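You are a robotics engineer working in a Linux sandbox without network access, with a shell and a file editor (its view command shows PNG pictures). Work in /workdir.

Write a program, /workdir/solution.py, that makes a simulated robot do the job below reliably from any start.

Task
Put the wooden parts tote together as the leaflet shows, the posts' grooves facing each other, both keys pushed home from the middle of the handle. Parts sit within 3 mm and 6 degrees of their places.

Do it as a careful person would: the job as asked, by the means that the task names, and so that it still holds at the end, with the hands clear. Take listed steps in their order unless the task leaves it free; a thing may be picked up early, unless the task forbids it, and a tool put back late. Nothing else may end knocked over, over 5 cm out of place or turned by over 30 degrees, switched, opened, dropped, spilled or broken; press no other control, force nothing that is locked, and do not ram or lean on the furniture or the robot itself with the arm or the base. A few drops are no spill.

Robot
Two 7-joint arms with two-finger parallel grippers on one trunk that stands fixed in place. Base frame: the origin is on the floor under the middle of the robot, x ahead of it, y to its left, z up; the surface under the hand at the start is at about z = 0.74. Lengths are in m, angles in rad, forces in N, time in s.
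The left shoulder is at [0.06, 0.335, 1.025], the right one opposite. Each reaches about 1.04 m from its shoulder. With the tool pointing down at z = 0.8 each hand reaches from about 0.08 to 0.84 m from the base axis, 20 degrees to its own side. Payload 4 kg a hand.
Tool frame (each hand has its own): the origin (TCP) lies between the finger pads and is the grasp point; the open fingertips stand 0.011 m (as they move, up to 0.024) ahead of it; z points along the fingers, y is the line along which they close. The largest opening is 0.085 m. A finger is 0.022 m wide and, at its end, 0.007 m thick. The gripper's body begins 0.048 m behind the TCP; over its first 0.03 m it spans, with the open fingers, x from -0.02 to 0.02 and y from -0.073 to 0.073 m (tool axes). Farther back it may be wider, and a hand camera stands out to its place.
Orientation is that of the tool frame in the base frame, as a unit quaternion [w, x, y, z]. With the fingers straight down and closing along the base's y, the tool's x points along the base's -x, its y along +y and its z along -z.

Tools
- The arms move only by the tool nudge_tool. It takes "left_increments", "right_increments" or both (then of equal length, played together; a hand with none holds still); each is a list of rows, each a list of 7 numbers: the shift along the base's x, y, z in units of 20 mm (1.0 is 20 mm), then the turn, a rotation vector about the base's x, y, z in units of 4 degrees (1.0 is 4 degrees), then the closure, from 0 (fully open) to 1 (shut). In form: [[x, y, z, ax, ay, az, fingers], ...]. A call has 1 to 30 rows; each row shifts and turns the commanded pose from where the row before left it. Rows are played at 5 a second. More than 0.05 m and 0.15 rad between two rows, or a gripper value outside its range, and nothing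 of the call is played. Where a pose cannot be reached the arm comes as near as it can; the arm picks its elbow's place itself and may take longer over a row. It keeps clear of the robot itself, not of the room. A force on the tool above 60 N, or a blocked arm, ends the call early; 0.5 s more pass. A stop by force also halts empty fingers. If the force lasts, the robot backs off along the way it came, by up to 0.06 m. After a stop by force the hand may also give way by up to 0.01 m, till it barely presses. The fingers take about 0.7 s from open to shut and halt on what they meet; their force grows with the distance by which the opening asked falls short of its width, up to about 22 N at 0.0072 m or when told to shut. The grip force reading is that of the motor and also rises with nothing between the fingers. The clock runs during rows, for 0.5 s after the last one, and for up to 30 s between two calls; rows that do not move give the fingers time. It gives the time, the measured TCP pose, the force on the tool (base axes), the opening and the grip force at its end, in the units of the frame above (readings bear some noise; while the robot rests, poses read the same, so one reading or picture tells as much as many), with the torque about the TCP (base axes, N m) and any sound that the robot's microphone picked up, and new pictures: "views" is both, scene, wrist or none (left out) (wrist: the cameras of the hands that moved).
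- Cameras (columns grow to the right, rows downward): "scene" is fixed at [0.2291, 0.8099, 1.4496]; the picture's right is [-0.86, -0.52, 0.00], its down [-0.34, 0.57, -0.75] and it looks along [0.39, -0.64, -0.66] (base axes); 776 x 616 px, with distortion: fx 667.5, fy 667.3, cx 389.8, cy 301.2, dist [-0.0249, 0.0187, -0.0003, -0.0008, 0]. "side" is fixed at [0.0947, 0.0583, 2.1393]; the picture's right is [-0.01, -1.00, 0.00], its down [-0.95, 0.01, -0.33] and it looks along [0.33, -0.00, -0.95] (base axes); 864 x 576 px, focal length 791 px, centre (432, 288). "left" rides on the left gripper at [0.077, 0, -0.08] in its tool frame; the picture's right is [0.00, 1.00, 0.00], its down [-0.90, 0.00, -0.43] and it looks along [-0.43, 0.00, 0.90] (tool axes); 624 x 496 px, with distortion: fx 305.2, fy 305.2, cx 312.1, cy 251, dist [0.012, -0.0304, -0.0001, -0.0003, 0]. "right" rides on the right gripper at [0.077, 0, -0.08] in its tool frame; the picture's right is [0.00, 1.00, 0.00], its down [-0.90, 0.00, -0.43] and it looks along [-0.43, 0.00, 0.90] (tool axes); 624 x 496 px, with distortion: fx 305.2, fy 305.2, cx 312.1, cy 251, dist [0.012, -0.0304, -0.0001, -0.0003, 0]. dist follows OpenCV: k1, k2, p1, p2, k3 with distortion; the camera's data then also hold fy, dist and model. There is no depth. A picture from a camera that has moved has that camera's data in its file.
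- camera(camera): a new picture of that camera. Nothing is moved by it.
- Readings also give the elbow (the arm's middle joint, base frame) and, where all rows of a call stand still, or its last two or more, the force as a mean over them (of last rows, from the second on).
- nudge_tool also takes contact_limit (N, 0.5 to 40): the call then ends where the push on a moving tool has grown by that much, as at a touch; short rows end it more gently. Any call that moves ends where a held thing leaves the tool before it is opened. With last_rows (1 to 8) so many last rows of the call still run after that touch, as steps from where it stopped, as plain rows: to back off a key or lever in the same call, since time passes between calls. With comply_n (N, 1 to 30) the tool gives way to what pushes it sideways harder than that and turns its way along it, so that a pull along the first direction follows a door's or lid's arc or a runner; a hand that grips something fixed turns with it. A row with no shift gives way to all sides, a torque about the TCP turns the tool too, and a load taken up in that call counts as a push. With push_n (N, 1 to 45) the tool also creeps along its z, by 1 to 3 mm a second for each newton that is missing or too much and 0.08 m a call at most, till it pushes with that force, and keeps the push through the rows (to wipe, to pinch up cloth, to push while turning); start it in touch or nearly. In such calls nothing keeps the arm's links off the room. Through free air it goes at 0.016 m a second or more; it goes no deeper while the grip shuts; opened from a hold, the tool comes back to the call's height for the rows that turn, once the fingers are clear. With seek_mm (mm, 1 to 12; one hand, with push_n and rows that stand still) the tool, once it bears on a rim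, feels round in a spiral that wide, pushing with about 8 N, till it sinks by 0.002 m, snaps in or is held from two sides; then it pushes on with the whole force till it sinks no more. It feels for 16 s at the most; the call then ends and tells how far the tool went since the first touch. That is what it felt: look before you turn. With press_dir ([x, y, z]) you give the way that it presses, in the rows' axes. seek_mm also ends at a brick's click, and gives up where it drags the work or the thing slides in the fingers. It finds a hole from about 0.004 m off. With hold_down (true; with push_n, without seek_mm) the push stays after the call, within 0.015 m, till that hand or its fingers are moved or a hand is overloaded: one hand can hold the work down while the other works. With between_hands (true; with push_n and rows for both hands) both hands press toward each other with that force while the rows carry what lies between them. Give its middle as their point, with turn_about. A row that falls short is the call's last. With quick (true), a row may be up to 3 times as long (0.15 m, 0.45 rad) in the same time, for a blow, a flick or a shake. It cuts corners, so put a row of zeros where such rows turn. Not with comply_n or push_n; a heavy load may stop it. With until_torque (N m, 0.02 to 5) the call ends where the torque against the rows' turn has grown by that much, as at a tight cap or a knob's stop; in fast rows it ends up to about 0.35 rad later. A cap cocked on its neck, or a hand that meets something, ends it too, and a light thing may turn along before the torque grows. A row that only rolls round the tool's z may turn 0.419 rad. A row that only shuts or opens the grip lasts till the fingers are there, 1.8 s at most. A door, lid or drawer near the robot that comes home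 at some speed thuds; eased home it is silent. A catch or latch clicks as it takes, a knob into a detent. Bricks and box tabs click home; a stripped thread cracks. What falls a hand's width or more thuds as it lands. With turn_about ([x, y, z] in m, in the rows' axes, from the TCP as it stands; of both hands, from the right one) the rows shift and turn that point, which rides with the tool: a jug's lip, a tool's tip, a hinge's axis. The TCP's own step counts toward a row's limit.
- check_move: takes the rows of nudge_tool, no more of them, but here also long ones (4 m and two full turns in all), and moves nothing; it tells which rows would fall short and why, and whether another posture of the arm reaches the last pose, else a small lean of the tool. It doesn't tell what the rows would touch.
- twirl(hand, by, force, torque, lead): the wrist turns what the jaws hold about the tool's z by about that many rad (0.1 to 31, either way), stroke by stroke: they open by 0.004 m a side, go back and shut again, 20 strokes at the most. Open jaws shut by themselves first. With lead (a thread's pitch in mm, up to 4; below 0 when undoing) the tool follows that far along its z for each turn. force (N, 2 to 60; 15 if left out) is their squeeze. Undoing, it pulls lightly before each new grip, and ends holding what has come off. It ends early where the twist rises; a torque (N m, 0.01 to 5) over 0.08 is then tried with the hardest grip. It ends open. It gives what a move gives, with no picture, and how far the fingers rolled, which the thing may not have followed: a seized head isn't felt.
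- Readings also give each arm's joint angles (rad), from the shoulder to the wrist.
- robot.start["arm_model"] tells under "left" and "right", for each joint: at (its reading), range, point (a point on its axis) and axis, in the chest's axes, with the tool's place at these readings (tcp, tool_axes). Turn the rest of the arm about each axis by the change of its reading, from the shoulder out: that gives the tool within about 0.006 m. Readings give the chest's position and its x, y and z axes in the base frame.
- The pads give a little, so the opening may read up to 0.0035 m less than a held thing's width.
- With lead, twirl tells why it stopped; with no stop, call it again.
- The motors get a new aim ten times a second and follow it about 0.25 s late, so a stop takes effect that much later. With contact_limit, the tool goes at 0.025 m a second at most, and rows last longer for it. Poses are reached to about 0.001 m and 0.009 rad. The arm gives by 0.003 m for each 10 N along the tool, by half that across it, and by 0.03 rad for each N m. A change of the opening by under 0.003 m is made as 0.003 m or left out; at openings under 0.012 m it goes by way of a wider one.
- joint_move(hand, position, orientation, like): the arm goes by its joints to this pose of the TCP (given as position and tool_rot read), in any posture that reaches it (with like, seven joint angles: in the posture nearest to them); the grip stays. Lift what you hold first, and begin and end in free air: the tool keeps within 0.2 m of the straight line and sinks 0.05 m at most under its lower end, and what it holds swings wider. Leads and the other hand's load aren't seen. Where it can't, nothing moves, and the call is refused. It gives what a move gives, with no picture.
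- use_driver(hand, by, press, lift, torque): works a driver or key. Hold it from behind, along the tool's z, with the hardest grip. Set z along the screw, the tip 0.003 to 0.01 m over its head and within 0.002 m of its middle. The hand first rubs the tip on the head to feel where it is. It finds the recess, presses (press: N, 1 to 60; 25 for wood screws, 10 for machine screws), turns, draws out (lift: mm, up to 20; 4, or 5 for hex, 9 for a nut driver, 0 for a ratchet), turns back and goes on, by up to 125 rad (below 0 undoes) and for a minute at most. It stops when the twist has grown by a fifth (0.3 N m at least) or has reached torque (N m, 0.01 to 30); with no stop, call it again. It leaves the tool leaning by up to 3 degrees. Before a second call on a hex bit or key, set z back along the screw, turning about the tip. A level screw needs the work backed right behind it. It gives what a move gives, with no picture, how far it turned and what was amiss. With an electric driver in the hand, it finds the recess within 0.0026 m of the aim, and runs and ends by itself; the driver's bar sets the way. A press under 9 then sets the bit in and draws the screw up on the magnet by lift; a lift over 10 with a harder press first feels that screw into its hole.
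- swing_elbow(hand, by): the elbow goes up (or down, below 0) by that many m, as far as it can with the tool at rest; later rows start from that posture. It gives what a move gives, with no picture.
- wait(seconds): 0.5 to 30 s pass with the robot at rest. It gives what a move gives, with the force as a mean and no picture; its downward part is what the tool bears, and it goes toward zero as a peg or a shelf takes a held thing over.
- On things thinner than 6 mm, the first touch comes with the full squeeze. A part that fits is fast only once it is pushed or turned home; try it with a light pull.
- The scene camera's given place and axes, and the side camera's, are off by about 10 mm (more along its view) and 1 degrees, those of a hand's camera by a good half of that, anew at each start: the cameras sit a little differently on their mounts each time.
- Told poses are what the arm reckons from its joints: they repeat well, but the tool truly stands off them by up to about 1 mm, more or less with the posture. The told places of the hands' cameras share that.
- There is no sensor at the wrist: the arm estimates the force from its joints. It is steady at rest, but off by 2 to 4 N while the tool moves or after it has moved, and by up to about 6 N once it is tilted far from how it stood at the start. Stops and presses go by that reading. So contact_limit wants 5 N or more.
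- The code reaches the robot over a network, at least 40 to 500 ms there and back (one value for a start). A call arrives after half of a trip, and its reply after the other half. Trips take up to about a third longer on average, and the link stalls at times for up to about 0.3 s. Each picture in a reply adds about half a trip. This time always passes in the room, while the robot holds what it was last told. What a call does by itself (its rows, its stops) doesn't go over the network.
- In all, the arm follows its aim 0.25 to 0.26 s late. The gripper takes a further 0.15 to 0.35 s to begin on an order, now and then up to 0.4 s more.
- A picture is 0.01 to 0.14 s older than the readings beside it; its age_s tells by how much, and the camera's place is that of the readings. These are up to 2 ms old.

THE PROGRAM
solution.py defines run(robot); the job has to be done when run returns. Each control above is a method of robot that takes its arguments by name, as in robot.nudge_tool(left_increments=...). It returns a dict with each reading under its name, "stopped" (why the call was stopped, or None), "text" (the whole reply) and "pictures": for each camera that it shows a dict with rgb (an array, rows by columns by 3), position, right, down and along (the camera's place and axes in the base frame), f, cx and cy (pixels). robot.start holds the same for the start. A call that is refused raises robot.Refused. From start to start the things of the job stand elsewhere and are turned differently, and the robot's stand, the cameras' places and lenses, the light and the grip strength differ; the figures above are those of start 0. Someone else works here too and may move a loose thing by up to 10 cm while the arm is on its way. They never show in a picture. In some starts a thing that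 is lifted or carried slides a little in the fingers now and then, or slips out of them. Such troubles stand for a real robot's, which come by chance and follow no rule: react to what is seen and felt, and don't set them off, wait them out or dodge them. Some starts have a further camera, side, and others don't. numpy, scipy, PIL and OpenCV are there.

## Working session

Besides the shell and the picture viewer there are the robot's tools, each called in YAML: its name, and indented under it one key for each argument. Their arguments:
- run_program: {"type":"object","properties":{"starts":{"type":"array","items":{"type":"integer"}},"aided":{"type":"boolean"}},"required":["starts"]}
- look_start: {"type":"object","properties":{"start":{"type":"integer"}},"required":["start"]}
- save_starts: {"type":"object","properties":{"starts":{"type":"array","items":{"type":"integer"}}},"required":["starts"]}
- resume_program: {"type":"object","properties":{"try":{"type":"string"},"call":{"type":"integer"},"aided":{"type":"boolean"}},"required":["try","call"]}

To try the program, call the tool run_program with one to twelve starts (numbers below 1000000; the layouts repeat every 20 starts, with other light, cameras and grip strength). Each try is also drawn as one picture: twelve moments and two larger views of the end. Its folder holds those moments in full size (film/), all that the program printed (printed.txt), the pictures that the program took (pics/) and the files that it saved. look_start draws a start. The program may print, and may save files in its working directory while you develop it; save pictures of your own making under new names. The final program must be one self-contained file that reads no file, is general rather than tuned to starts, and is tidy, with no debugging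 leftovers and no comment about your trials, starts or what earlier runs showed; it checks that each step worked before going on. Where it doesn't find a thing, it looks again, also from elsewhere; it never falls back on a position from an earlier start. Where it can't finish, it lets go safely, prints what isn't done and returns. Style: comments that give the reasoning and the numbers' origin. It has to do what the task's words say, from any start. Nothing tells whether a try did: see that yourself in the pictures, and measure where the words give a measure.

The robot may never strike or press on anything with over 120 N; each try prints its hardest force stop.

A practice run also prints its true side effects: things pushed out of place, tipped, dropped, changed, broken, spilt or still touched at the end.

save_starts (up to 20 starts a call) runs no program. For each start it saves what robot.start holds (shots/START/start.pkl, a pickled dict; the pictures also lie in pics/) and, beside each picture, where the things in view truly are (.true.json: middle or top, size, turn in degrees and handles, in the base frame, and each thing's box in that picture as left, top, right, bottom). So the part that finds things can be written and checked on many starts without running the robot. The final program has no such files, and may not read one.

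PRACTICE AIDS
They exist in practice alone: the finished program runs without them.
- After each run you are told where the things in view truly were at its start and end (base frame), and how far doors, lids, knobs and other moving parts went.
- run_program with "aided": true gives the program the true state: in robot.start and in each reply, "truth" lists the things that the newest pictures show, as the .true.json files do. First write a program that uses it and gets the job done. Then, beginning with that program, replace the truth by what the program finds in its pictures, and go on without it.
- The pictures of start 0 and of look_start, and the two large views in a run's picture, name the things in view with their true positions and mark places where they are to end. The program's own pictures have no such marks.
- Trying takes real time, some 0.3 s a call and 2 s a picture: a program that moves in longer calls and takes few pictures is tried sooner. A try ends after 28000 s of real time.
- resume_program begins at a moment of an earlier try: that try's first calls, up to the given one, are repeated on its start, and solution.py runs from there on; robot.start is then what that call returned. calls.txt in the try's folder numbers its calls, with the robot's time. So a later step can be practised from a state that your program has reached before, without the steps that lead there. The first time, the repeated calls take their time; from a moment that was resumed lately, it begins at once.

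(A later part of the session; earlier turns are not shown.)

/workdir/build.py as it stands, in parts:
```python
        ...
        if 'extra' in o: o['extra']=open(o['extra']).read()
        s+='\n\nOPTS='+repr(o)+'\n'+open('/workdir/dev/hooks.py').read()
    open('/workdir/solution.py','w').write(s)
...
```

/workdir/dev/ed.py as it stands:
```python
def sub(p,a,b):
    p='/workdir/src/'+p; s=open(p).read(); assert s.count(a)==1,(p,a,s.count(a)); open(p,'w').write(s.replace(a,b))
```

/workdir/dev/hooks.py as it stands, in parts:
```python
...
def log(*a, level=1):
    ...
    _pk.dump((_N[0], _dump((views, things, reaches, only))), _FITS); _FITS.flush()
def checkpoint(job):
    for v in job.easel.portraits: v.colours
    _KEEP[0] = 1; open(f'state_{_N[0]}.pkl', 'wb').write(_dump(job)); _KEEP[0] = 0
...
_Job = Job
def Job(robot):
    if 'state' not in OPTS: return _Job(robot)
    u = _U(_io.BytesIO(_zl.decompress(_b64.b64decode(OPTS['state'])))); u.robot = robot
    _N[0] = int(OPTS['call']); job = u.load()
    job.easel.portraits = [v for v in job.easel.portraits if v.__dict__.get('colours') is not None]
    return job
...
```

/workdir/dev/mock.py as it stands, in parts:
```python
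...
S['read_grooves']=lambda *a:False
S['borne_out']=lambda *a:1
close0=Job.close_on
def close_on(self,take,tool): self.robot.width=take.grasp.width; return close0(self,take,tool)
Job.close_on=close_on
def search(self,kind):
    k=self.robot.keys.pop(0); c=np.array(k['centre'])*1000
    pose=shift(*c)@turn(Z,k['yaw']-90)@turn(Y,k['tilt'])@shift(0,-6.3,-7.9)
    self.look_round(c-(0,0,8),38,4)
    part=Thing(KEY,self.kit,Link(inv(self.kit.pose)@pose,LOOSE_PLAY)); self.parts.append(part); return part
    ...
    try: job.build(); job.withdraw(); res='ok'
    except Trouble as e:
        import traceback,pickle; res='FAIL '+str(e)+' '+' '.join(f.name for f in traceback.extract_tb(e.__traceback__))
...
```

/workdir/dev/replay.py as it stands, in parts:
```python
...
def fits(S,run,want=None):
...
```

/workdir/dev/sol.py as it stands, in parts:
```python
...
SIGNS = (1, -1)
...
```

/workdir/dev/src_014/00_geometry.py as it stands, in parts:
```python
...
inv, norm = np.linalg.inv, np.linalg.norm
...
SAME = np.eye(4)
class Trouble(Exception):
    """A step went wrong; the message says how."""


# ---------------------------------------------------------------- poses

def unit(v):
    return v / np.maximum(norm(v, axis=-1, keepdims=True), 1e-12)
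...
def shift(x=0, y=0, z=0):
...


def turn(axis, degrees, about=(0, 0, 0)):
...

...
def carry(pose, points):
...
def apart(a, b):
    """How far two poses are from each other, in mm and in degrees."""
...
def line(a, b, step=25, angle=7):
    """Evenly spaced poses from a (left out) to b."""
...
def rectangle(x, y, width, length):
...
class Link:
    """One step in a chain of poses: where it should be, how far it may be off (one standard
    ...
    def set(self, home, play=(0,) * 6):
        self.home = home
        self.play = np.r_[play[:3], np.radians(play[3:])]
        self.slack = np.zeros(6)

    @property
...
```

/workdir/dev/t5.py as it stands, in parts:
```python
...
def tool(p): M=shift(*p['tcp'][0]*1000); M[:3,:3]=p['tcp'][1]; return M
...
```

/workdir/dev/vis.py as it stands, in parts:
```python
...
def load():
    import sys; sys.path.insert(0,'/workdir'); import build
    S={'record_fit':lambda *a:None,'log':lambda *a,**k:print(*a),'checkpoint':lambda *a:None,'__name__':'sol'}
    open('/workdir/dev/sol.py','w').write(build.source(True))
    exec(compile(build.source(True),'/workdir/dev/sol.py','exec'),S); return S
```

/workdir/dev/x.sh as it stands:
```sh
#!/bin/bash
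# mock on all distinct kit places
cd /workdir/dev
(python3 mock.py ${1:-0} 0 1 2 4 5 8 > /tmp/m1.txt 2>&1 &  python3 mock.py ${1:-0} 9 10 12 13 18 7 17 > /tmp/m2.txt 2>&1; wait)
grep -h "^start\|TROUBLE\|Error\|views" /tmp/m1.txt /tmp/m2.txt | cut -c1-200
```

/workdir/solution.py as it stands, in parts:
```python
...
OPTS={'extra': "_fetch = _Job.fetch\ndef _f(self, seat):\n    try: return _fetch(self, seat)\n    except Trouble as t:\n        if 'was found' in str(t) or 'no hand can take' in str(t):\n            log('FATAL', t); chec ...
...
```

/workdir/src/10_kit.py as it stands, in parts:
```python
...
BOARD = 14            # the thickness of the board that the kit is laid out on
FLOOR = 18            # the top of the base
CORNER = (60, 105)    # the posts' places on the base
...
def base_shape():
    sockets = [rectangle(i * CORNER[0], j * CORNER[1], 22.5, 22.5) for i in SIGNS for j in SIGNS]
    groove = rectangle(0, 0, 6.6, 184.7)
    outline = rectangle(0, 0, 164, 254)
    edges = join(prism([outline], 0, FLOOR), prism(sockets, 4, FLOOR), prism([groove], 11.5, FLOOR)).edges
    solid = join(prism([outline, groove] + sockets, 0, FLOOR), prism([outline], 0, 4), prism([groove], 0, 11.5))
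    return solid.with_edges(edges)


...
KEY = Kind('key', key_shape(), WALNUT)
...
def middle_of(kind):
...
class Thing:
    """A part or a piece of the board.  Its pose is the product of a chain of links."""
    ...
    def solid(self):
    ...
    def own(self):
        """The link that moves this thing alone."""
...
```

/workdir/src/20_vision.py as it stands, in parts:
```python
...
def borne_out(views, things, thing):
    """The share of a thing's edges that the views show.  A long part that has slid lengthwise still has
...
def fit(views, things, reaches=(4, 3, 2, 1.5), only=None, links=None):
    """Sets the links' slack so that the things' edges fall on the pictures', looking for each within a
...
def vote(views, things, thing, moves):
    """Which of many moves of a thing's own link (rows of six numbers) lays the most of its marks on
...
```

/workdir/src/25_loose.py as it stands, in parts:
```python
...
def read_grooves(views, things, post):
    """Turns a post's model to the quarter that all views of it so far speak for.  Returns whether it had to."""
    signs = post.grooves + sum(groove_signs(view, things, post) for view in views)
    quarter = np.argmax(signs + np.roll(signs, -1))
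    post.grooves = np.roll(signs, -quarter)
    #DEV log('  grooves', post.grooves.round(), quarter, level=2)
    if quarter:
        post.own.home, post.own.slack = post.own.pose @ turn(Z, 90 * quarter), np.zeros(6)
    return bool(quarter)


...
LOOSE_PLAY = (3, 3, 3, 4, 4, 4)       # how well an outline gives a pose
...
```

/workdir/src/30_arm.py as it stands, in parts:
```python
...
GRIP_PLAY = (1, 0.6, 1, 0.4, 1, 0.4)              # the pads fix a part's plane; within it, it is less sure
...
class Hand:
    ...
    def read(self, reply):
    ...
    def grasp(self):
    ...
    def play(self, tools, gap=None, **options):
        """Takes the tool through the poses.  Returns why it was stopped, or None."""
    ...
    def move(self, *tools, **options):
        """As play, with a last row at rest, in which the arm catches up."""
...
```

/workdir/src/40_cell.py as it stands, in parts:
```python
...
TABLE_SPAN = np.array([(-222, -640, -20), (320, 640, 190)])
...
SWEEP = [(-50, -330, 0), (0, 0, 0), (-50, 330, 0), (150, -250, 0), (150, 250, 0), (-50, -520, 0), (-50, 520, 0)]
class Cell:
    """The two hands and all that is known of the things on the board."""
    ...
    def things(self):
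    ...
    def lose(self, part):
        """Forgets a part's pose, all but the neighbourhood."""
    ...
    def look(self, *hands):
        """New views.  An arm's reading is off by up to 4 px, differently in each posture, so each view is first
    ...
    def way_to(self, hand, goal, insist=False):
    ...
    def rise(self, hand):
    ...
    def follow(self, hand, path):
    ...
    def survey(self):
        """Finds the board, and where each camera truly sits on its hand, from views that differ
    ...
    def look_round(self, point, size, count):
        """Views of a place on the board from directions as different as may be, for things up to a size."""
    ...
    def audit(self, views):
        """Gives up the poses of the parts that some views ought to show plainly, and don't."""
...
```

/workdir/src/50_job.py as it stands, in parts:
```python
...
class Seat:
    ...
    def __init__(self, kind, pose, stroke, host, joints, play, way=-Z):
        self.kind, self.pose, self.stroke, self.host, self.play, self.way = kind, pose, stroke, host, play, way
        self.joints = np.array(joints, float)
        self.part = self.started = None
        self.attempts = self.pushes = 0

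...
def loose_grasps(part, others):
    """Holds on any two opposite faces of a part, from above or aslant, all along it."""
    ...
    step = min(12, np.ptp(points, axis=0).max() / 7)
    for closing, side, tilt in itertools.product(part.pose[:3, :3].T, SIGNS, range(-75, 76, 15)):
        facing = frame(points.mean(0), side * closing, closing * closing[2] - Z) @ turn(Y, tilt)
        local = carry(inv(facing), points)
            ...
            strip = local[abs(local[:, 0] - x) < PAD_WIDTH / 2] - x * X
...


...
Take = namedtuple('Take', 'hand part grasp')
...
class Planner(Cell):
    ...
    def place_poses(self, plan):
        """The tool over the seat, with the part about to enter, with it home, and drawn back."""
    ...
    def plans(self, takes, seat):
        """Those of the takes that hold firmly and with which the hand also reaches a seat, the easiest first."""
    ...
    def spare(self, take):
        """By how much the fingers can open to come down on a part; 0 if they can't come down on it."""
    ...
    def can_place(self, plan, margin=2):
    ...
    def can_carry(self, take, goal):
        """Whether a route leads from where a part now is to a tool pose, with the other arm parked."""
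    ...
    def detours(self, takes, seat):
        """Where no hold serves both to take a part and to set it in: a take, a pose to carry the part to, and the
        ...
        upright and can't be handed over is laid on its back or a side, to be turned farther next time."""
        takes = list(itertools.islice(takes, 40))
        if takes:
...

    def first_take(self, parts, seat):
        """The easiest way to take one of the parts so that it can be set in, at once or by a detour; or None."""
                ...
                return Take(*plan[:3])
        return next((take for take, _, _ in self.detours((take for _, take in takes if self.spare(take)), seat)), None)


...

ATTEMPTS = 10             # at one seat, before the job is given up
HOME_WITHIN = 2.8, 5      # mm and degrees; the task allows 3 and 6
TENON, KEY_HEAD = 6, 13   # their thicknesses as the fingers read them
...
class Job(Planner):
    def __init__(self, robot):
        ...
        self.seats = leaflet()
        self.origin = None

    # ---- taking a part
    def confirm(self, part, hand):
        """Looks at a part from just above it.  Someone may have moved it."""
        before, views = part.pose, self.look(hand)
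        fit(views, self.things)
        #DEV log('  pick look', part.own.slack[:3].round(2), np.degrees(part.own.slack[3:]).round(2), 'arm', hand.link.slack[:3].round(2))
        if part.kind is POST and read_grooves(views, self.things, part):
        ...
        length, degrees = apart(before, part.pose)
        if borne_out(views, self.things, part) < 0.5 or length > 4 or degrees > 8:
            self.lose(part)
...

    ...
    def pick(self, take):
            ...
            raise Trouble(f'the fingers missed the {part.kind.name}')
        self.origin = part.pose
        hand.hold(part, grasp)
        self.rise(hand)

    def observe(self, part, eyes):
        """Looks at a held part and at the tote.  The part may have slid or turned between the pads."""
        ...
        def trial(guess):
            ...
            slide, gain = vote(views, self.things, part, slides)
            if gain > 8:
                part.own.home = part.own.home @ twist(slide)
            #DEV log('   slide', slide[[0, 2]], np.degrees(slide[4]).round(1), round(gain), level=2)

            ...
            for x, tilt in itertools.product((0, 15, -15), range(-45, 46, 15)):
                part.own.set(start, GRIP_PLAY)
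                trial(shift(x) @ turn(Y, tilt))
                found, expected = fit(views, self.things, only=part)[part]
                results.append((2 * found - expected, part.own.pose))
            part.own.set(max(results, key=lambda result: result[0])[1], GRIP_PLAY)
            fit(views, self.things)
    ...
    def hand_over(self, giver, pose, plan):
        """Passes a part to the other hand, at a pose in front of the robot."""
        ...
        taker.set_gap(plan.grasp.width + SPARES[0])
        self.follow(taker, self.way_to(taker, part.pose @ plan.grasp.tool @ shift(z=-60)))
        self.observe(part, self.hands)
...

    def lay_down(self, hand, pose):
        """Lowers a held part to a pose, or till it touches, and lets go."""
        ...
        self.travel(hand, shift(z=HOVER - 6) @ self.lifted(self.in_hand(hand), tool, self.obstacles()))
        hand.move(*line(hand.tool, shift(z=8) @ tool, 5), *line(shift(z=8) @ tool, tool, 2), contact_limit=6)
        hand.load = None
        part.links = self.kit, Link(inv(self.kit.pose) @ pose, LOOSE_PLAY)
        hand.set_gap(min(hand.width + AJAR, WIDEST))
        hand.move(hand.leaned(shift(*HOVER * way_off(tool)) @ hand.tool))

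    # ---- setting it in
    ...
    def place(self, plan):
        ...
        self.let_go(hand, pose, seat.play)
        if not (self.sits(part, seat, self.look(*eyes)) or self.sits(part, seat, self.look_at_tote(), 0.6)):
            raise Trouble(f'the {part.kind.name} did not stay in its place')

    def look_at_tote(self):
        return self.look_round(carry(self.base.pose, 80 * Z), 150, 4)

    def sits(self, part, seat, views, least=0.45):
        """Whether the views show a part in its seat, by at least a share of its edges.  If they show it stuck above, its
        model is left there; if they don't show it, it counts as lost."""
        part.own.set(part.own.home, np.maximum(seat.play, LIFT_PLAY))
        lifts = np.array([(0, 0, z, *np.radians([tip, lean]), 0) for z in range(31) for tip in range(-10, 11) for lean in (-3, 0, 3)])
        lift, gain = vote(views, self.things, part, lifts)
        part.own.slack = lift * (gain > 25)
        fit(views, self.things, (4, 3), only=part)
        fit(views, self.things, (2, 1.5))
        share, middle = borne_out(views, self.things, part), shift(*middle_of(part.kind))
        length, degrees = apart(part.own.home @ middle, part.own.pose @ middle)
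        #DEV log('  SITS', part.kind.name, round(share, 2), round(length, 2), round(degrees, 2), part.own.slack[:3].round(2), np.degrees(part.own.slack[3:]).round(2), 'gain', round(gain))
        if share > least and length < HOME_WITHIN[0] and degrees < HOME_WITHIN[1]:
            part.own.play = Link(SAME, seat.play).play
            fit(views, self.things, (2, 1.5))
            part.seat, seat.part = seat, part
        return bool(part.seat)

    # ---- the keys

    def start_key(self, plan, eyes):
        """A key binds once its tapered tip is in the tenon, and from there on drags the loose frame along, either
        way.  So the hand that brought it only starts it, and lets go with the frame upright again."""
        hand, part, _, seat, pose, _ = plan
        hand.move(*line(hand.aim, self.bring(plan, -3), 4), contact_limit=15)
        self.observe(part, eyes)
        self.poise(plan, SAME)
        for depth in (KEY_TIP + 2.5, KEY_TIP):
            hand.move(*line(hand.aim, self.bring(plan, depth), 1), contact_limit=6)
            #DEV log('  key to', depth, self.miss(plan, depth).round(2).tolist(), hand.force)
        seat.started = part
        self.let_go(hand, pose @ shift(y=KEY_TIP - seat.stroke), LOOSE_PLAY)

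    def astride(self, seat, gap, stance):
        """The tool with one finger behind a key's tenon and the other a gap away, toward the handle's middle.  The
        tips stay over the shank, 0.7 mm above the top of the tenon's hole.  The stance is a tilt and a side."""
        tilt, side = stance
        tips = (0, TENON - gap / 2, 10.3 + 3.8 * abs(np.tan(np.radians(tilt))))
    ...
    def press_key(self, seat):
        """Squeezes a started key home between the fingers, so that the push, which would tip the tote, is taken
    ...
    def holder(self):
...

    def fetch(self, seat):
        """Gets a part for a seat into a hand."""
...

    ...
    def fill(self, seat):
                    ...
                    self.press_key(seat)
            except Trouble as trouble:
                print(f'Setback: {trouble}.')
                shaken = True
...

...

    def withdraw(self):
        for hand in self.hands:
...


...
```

```bash
cd /workdir/dev && python3 - <<'E'
from ed import sub
s=open('../src/50_job.py').read()
a=s.index("        if not (self.sits(part, seat, self.look(*eyes))"); b=s.index('    # ---- the keys')
s=s[:a]+'''        if self.seen_in(seat, part, self.look(*eyes)) < 0.45 or not self.accept(seat, part):
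            self.lose(part)
            raise Trouble(f'the {part.kind.name} was not seen to stay in its place')

    def seen_in(self, seat, part, views):
        """Fits a part to views of its seat, leaving it free to be stuck above that.  Returns the share of its edges that show."""
        part.own.set(part.own.home, np.maximum(seat.play, STUCK_PLAY))
        lifts = np.array([(0, 0, z, *np.radians([tip, lean]), 0) for z in range(31) for tip in range(-10, 11) for lean in (-3, 0, 3)])
        lift, gain = vote(views, self.things, part, lifts)
        part.own.slack = lift * (gain > 25)
        fit(views, self.things, (4, 3), only=part)
        fit(views, self.things, (2, 1.5))
        #DEV log('  SITS', part.kind.name, round(borne_out(views, self.things, part), 2), part.own.slack[:3].round(2), np.degrees(part.own.slack[3:]).round(2), 'gain', round(gain))
        return borne_out(views, self.things, part)

    @staticmethod
    def accept(seat, part):
        """Counts a seat as filled if the part's middle is near enough to its place."""
        length, degrees = apart(*(pose @ shift(*middle_of(part.kind)) for pose in (part.own.home, part.own.pose)))
        if length < HOME_WITHIN[0] and degrees < HOME_WITHIN[1]:
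            part.own.play = Link(SAME, seat.play).play
            part.seat, seat.part = seat, part
        return bool(seat.part)

'''+s[b:]
a=s.index("    def fetch(self, seat):"); b=s.index('    def withdraw(self)')
s=s[:a]+'''    def look_at_tote(self):
        return self.look_round(carry(self.base.pose, 80 * Z), 150, 4)

    def recover(self, kind, near):
        """Looks for a lost part around where it last was.  By the tote, it may have dropped into its
        seat, where its colour would not give it away, or have knocked another part out of its own."""
        views = self.look_at_tote() if norm(near[:2]) < 250 else []
        seat = next(seat for seat in self.seats if seat.kind is kind and not seat.part)
        part = Thing(kind, *self.base.links, Link(seat.pose))
        self.parts.append(part)
        if views and self.seen_in(seat, part, views) > 0.7:
            self.accept(seat, part)
        else:
            self.parts.remove(part)
            self.search(kind, [(*np.clip(near, *TABLE_SPAN)[:2], 0)])
        self.audit(views)

    def fetch(self, seat, parts):
        """Gets one of the parts into a hand; first of all one that has fallen on the tote."""
        fallen = [part for part in parts if (abs(carry(inv(self.base.pose), part.solid.points)[:, :2]) < BASE_SIZE / 2).all(1).any()]
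        take = self.first_take(fallen, seat) or self.first_take(parts, seat)
        if not take:
            self.lose(parts[-1])
            raise Trouble(f'no hand can take the {seat.kind.name} where it lies')
        #DEV log('PLAN', seat.kind.name, seat.pose[:2, 3].round(), take.hand.name, 'from', take.part.own.home[:2, 3].round(), 'tool z', take.grasp.tool[:3, 2].round(2), 'y', take.grasp.tool[:3, 1].round(2), 'at', take.grasp.tool[:3, 3].round(), 'area', take.grasp.area)
        self.pick(take)

    def deliver(self, hand, seat):
        """Sets in the part that a hand holds, or else gets it a step nearer to that.  A part that is let go
        early has at least half of its way behind it, and drops the rest in its joints."""
        take = Take(hand, hand.load, hand.grasp)
        if len(hand.mishaps) - self.mishaps_before >= 4:
            return self.lay_down(hand, self.origin)
        for early, plan in itertools.product(range(0, int(min(seat.stroke / 2, 15)) + 1, 3), self.plans([(0, take)], seat)):
            plan = plan._replace(early=early)
            if self.can_place(plan, 1) and self.can_carry(plan, self.place_poses(plan)[0]):
                #DEV if early: log('EARLY', early)
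                return self.place(plan)
        _, pose, plan = next(self.detours([take], seat), (take, self.origin, None))
        return self.hand_over(hand, pose, plan) if plan else self.lay_down(hand, pose)

    def advance(self, seat):
        """Takes the next step toward filling a seat, from however things stand."""
        parts = [part for part in self.parts if part.kind is seat.kind and not part.seat]
        if self.holder():
            self.deliver(self.holder(), seat)
        elif self.lost:
            self.recover(*self.lost.pop(0))
        elif seat.started:
            self.press_key(seat)
        elif parts:
            self.fetch(seat, parts)
        elif not (self.search(seat.kind, SWEEP) or self.search(seat.kind, np.add(SWEEP, (60, 90, 0)))):
            raise Impasse(f'no {seat.kind.name} was found on the table')

    def build(self):
        """Fills the seats in their order.  Whatever goes wrong, the hands first get clear."""
        self.survey()
        shaken = False
        while seat := next((seat for seat in self.seats if not seat.part), None):
            #DEV checkpoint(self) if not self.holder() else None
            seat.steps += 1
            if seat.steps > MOST_STEPS:
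                raise Impasse(f'the {seat.kind.name} could not be set in')
            try:
                for hand in self.hands if shaken else []:
                    self.rise(hand)
                shaken = False
                self.advance(seat)
                if all(seat.part for seat in self.seats):
                    self.audit(self.look_at_tote())
            except Trouble as trouble:
                print(f'Setback: {trouble}.')
                #DEV log('TROUBLE', trouble)
                shaken = True
            for hand in self.hands:
                hand.mishaps = [] if seat.part else hand.mishaps + [hand.goal] * shaken
        #DEV final(self)

'''+s[b:]
open('../src/50_job.py','w').write(s)
sub('50_job.py','self.attempts = self.pushes = 0','self.steps = self.pushes = 0')
sub('50_job.py','''ATTEMPTS = 10             # at one seat, before the job is given up
''','''MOST_STEPS = 30           # at one seat, before the job is given up; two to four do when all goes well
STUCK_PLAY = (1, 1, 3, 3, 2, 1)     # a part that hasn't gone home is still guided by its joints
''')
sub('50_job.py','''        self.origin = None
''','''        self.origin, self.mishaps_before = None, 0      # as the held part was taken up
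''')
sub('50_job.py','''        self.origin = part.pose
''','''        self.origin, self.mishaps_before = part.pose, len(hand.mishaps)
''')
sub('50_job.py','''        except Trouble as trouble:
            print(f'Stopped: {trouble}.')''','''        except (Trouble, Impasse) as trouble:
            print(f'Stopped: {trouble}.')''')
sub('00_geometry.py','''    """A step went wrong; the message says how."""
''','''    """A step went wrong; the message says how."""


class Impasse(Exception):
    """Nothing is left to try."""
''')
sub('10_kit.py','''FLOOR = 18 ''','''BASE_SIZE = np.array([164, 254])
FLOOR = 18 ''')
sub('10_kit.py','outline = rectangle(0, 0, 164, 254)','outline = rectangle(0, 0, *BASE_SIZE)')
# detours per part
sub('50_job.py','''        return next((take for take, _, _ in self.detours((take for _, take in takes if self.spare(take)), seat)), None)
''','''        for part in parts[::-1]:
            for take, _, _ in self.detours((take for _, take in takes if take.part is part and self.spare(take)), seat):
                return take
        return None
''')
sub('50_job.py','takes = list(itertools.islice(takes, 40))','takes = list(itertools.islice(takes, 40 if seat.kind is KEY else 120))')
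# observe keeps the grip's own play
sub('50_job.py','''                part.own.set(start, GRIP_PLAY)
                trial(shift(x) @ turn(Y, tilt))''','''                part.own.put(start)
                trial(shift(x) @ turn(Y, tilt))''')
sub('50_job.py','part.own.set(max(results, key=lambda result: result[0])[1], GRIP_PLAY)','part.own.put(max(results, key=lambda result: result[0])[1])')
sub('50_job.py','''            part.own.set(start, GRIP_PLAY)
            raise''','''            part.own.put(start)
            raise''')
sub('50_job.py','            if gain > 8:\n','            if gain > 5:\n')
sub('00_geometry.py','''        self.home = home
        self.play = np.r_[play[:3], np.radians(play[3:])]
        self.slack = np.zeros(6)
''','''        self.put(home)
        self.play = np.r_[play[:3], np.radians(play[3:])]

    def put(self, home):
        self.home, self.slack = home, np.zeros(6)
''')
sub('25_loose.py','post.own.home, post.own.slack = post.own.pose @ turn(Z, 90 * quarter), np.zeros(6)','post.own.put(post.own.pose @ turn(Z, 90 * quarter))')
sub('50_job.py','''        hand.move(*line(hand.tool, shift(z=8) @ tool, 5), *line(shift(z=8) @ tool, tool, 2), contact_limit=6)
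        hand.load = None
        part.links = self.kit, Link(inv(self.kit.pose) @ pose, LOOSE_PLAY)
        hand.set_gap''','''        hand.move(*line(hand.tool, shift(z=8) @ tool, 5), *line(shift(z=8) @ tool, tool, 2), contact_limit=6)
        hand.load = None
        part.links = self.kit, Link(inv(self.kit.pose) @ pose, LOOSE_PLAY)
        if apart(hand.tool, tool)[0] > 3:
            self.lose(part)
        hand.set_gap''')
sub('50_job.py','''        self.follow(taker, self.way_to(taker, part.pose @ plan.grasp.tool @ shift(z=-60)))''','''        self.follow(taker, self.way_to(taker, part.pose @ plan.grasp.tool @ shift(z=-60), True))''')
# confirm: lenient where little can be seen
sub('50_job.py','''        if borne_out(views, self.things, part) < 0.5 or length > 4 or degrees > 8:''','''        if in_sight and borne_out(views, self.things, part) < 0.5 or length > 4 or degrees > 8:''')
sub('50_job.py','''        before, views = part.pose, self.look(hand)
        fit(views, self.things)
''','''        before, views = part.pose, self.look(hand)
        in_sight = fit(views, self.things)[part].expected > 12
''')
E
python3 - <<'E'
s=open('/workdir/dev/hooks.py').read()
s=s.replace("    _N[0] = int(OPTS['call']); job = u.load()\n","    _N[0] = int(OPTS['call']); job = u.load(); _Job.survey = lambda self: None\n")
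s=s.replace("def checkpoint(job):\n","""def truth(tag=''):
    for t in (_N[2] or {}).get('truth', []): log('TRUTH', tag, {k: v for k, v in t.items() if k not in ('box', 'boxes')})
def final(job):
    checkpoint(job); views = job.look_at_tote(); truth('end')
    for seat in job.seats[5:]: job.seen_in(seat, seat.part, views)
def checkpoint(job):
""")
open('/workdir/dev/hooks.py','w').write(s)
s=open('/workdir/dev/vis.py').read().replace("'checkpoint':lambda *a:None,","'checkpoint':lambda *a:None,'final':lambda *a:None,"); open('/workdir/dev/vis.py','w').write(s)
s=open('/workdir/dev/mock.py').read().replace('def search(self,kind):','def search(self,kind,spots):').replace("except Trouble as e","except (Trouble,Impasse) as e").replace("S['borne_out']=lambda *a:1","S['borne_out']=lambda *a:1\nCell.audit=lambda *a:None"); open('/workdir/dev/mock.py','w').write(s)
E
cat > o1.py <<'E'
"""replays observe on recorded views"""
import vis,replay,numpy as np,sys,types
S=vis.load(); globals().update({k:v for k,v in S.items() if k[:2]!='__'})
S['log']=lambda *a,**k: print('  ',*a) if 'borne' not in a[0] else None
for run,n in [('014_start37',558),('014_start37',868),('014_start31',407),('014_start31',476),('014_start24',392)]:
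    recs=[o for _,o in replay.fits(S,run,lambda k:k==n)]
    views=[r for r in recs if len(r[0])==2][0][0]; v,things,_,_=recs[1]
    # the second registration holds the state before the vote
    full=[r for r in recs if len(r[0])==2][0]; views,things=full[0],full[1]
    held=lambda ts:next(t for t in ts if len(t.links)==3 and t.links[0].play[0]>0 and t.links[0] is not ts[0].links[0])
    part=held(things); part.own.home=held(recs[0][1]).own.home; part.own.slack=held(recs[0][1]).own.slack
    print(run,n); me=types.SimpleNamespace(look=lambda *a:views,things=things,base=things[4]); Job.observe(me,part,[])
E
python3 o1.py; python3 mock.py 0 13 | tail -3
```

```text
014_start37 558
      slide [ 1. -2.] -1.6 56
     observe 0.93 moved [ 0.4 -0.  -1.3] [-0.2 -1.1 -0. ] base [0.47 0.62]
014_start37 868
      slide [0. 0.] 0.0 0
      slide [0. 0.] 2.4 1
      slide [-3. -6.] -7.2 2
      slide [-8. -8.] 8.0 18
      slide [0. 0.] 0.0 0
      slide [-3. -4.] -1.6 4
      slide [3. 1.] 7.2 8
      slide [2. 6.] 8.0 16
      slide [ 0. -4.] 5.6 1
      slide [-3. -5.] -5.6 4
      slide [-8. -8.] 8.0 8
      slide [-7. -8.] -0.0 77
      slide [-4. -3.] -8.0 19
      slide [1. 0.] -0.0 1
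      slide [-1. -1.] 8.0 7
      slide [0. 0.] 3.2 1
      slide [-2. -3.] -2.4 2
      slide [-1. -1.] 8.0 12
      slide [5. 5.] -0.0 57
      slide [2. 3.] 1.6 6
      slide [0. 0.] 8.0 5
      slide [0. 0.] 3.2 2
     observe 0.88 moved [-8.2 -0.   5.8] [-0. -0.  0.] base [0.66 0.11]
014_start31 407
      slide [1. 4.] -8.0 44
     observe 0.83 moved [1.7 0.2 1.9] [ -0.1 -10.9   0.1] base [-0.06  0.02]
014_start31 476
      slide [-4.  9.] -0.8 54
     observe 0.83 moved [-4.5  0.  10. ] [ 0.2 -0.2  0.1] base [0.12 0.35]
014_start24 392
      slide [-1.  1.] 2.4 39
     observe 0.91 moved [-1.   0.3  0.7] [ 0.2  2.5 -0. ] base [ 0.55 -0.1 ]
PLAN top rail [60.  0.] left from [-80. 285.] tool z [ 0.    0.41 -0.91] y [-1.  0.  0.] at [ 0. -5. 22.] area 130
PLAN top rail [-60.   0.] left from [-140.  285.] tool z [ 0.    0.57 -0.82] y [-1.  0.  0.] at [ 0. -7. 22.] area 130
PLAN handle [0. 0.] right from [-155.    0.] tool z [ 0.  0. -1.] y [1. 0. 0.] at [ 0.  0. 19.] area 130Traceback (most recent call last):
  File "/workdir/dev/mock.py", line 48, in <module>
    try: job.build(); job.withdraw(); res='ok'
         ~~~~~~~~~^^
  File "/workdir/dev/sol.py", line 2162, in build
    self.advance(seat)
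    ~~~~~~~~~~~~^^^^^^
  File "/workdir/dev/sol.py", line 2145, in advance
    self.fetch(seat, parts)
    ~~~~~~~~~~^^^^^^^^^^^^^
  File "/workdir/dev/sol.py", line 2114, in fetch
    take = self.first_take(fallen, seat) or self.first_take(parts, seat)
                                            ~~~~~~~~~~~~~~~^^^^^^^^^^^^^
  File "/workdir/dev/sol.py", line 1737, in first_take
    takes = self.takes(parts)
  File "/workdir/dev/sol.py", line 1628, in takes
    for grasp, hand in itertools.product([*grasps(part.kind), *loose], self.hands):
                                         ^^^^^^^^^^^^^^^^^^^^^^^^^^^^
  File "/workdir/dev/sol.py", line 1589, in loose_grasps
    local = carry(inv(facing), points)
                  ~~~^^^^^^^^
    ainv = _umath_linalg.inv(a, signature=signature)
    raise LinAlgError("Singular matrix")
numpy.linalg.LinAlgError: Singular matrix
```

```bash
cd /workdir/dev && python3 - <<'E'
from ed import sub
sub('50_job.py','''    for closing, side, tilt in itertools.product(part.pose[:3, :3].T, SIGNS, range(-75, 76, 15)):
''','''    axes = [axis for axis in part.pose[:3, :3].T if abs(axis[2]) < 0.97]
    for closing, side, tilt in itertools.product(axes, SIGNS, range(-75, 76, 15)):
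''')
sub('40_cell.py',"""                        self.parts.append(part)
""","""                        #DEV truth('found')
                        self.parts.append(part)
""")
s=open('/workdir/dev/vis.py').read().replace("'final':","'truth':lambda *a:None,'final':"); open('/workdir/dev/vis.py','w').write(s)
E
cat > x_drop.py <<'E'
# practice: lets parts fall on purpose, to exercise the recovery
_follow = Cell.follow
_DROP = {}
def _fol(self, hand, path):
    if 'rng' not in _DROP:
        _DROP['rng'] = r = np.random.default_rng(int(self.robot.start['pictures']['left']['rgb'].sum()) if 'state' not in OPTS else 0)
        _DROP['seats'] = {k for k in range(len(self.seats)) if r.random() < (0.14 if k < 4 else 0.33 if k < 15 else 0.15) and 'state' not in OPTS}
        log('DROPS', _DROP['seats'])
    k = next((k for k, s in enumerate(self.seats) if not s.part), None)
    if hand.load and path and k in _DROP['seats'] and len(path) > 3:
        _DROP['seats'].remove(k)
        cut = int(_DROP['rng'].integers(1, len(path) - (6 if hand.load.kind is KEY and len(path) > 9 else 1)))
        _follow(self, hand, path[:cut])
        log('DROP', hand.load.kind.name, carry(inv(self.kit.pose) @ hand.load.pose, middle_of(hand.load.kind)).round())
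        part, hand.load = hand.load, None
        part.links = (Link(part.pose),)
        hand.play(path[cut:cut + 2], gap=min(hand.width + 10, 85))
        hand.move(hand.aim)
        self.lose(part)
        raise Trouble(f'the {part.kind.name} slipped out (on purpose)')
    return _follow(self, hand, path)
Cell.follow = _fol
_fetch = _Job.fetch
def _f(self, seat, parts):
    try: return _fetch(self, seat, parts)
    except Trouble as t:
        if 'no hand can take' in str(t):
            _DROP['none'] = _DROP.get('none', 0) + 1
            if _DROP['none'] > 1: log('FATAL', t); truth('fatal'); raise SystemError(str(t))
        raise
_Job.fetch = _f
E
./x.sh 0
```

```text
start 0 [615. 120.] ok calls 643 rows 3096 pics 170 cpu 41
start 1 [615.  20.] ok calls 613 rows 2956 pics 169 cpu 37
start 2 [565. -30.] ok calls 636 rows 3078 pics 169 cpu 35
start 4 [465. -30.] ok calls 642 rows 3066 pics 169 cpu 36
start 5 [565.  20.] ok calls 662 rows 3201 pics 170 cpu 38
start 8 [665.  20.] ok calls 644 rows 3196 pics 170 cpu 39
start 9 [515.  20.] ok calls 629 rows 3042 pics 169 cpu 38
start 10 [615. -30.] ok calls 631 rows 3017 pics 169 cpu 35
start 12 [565.  70.] ok calls 640 rows 3110 pics 170 cpu 41
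start 13 [465.  20.] ok calls 715 rows 3431 pics 170 cpu 41
start 18 [515.  70.] ok calls 637 rows 3029 pics 169 cpu 35
start 7 [465. -30.] ok calls 644 rows 3046 pics 169 cpu 37
start 17 [465.  20.] ok calls 702 rows 3373 pics 169 cpu 28
```

```bash
cd /workdir && python3 build.py dev extra=dev/x_drop.py && python3 -c "import ast;ast.parse(open('solution.py').read())"
```

```text
2255 lines
```

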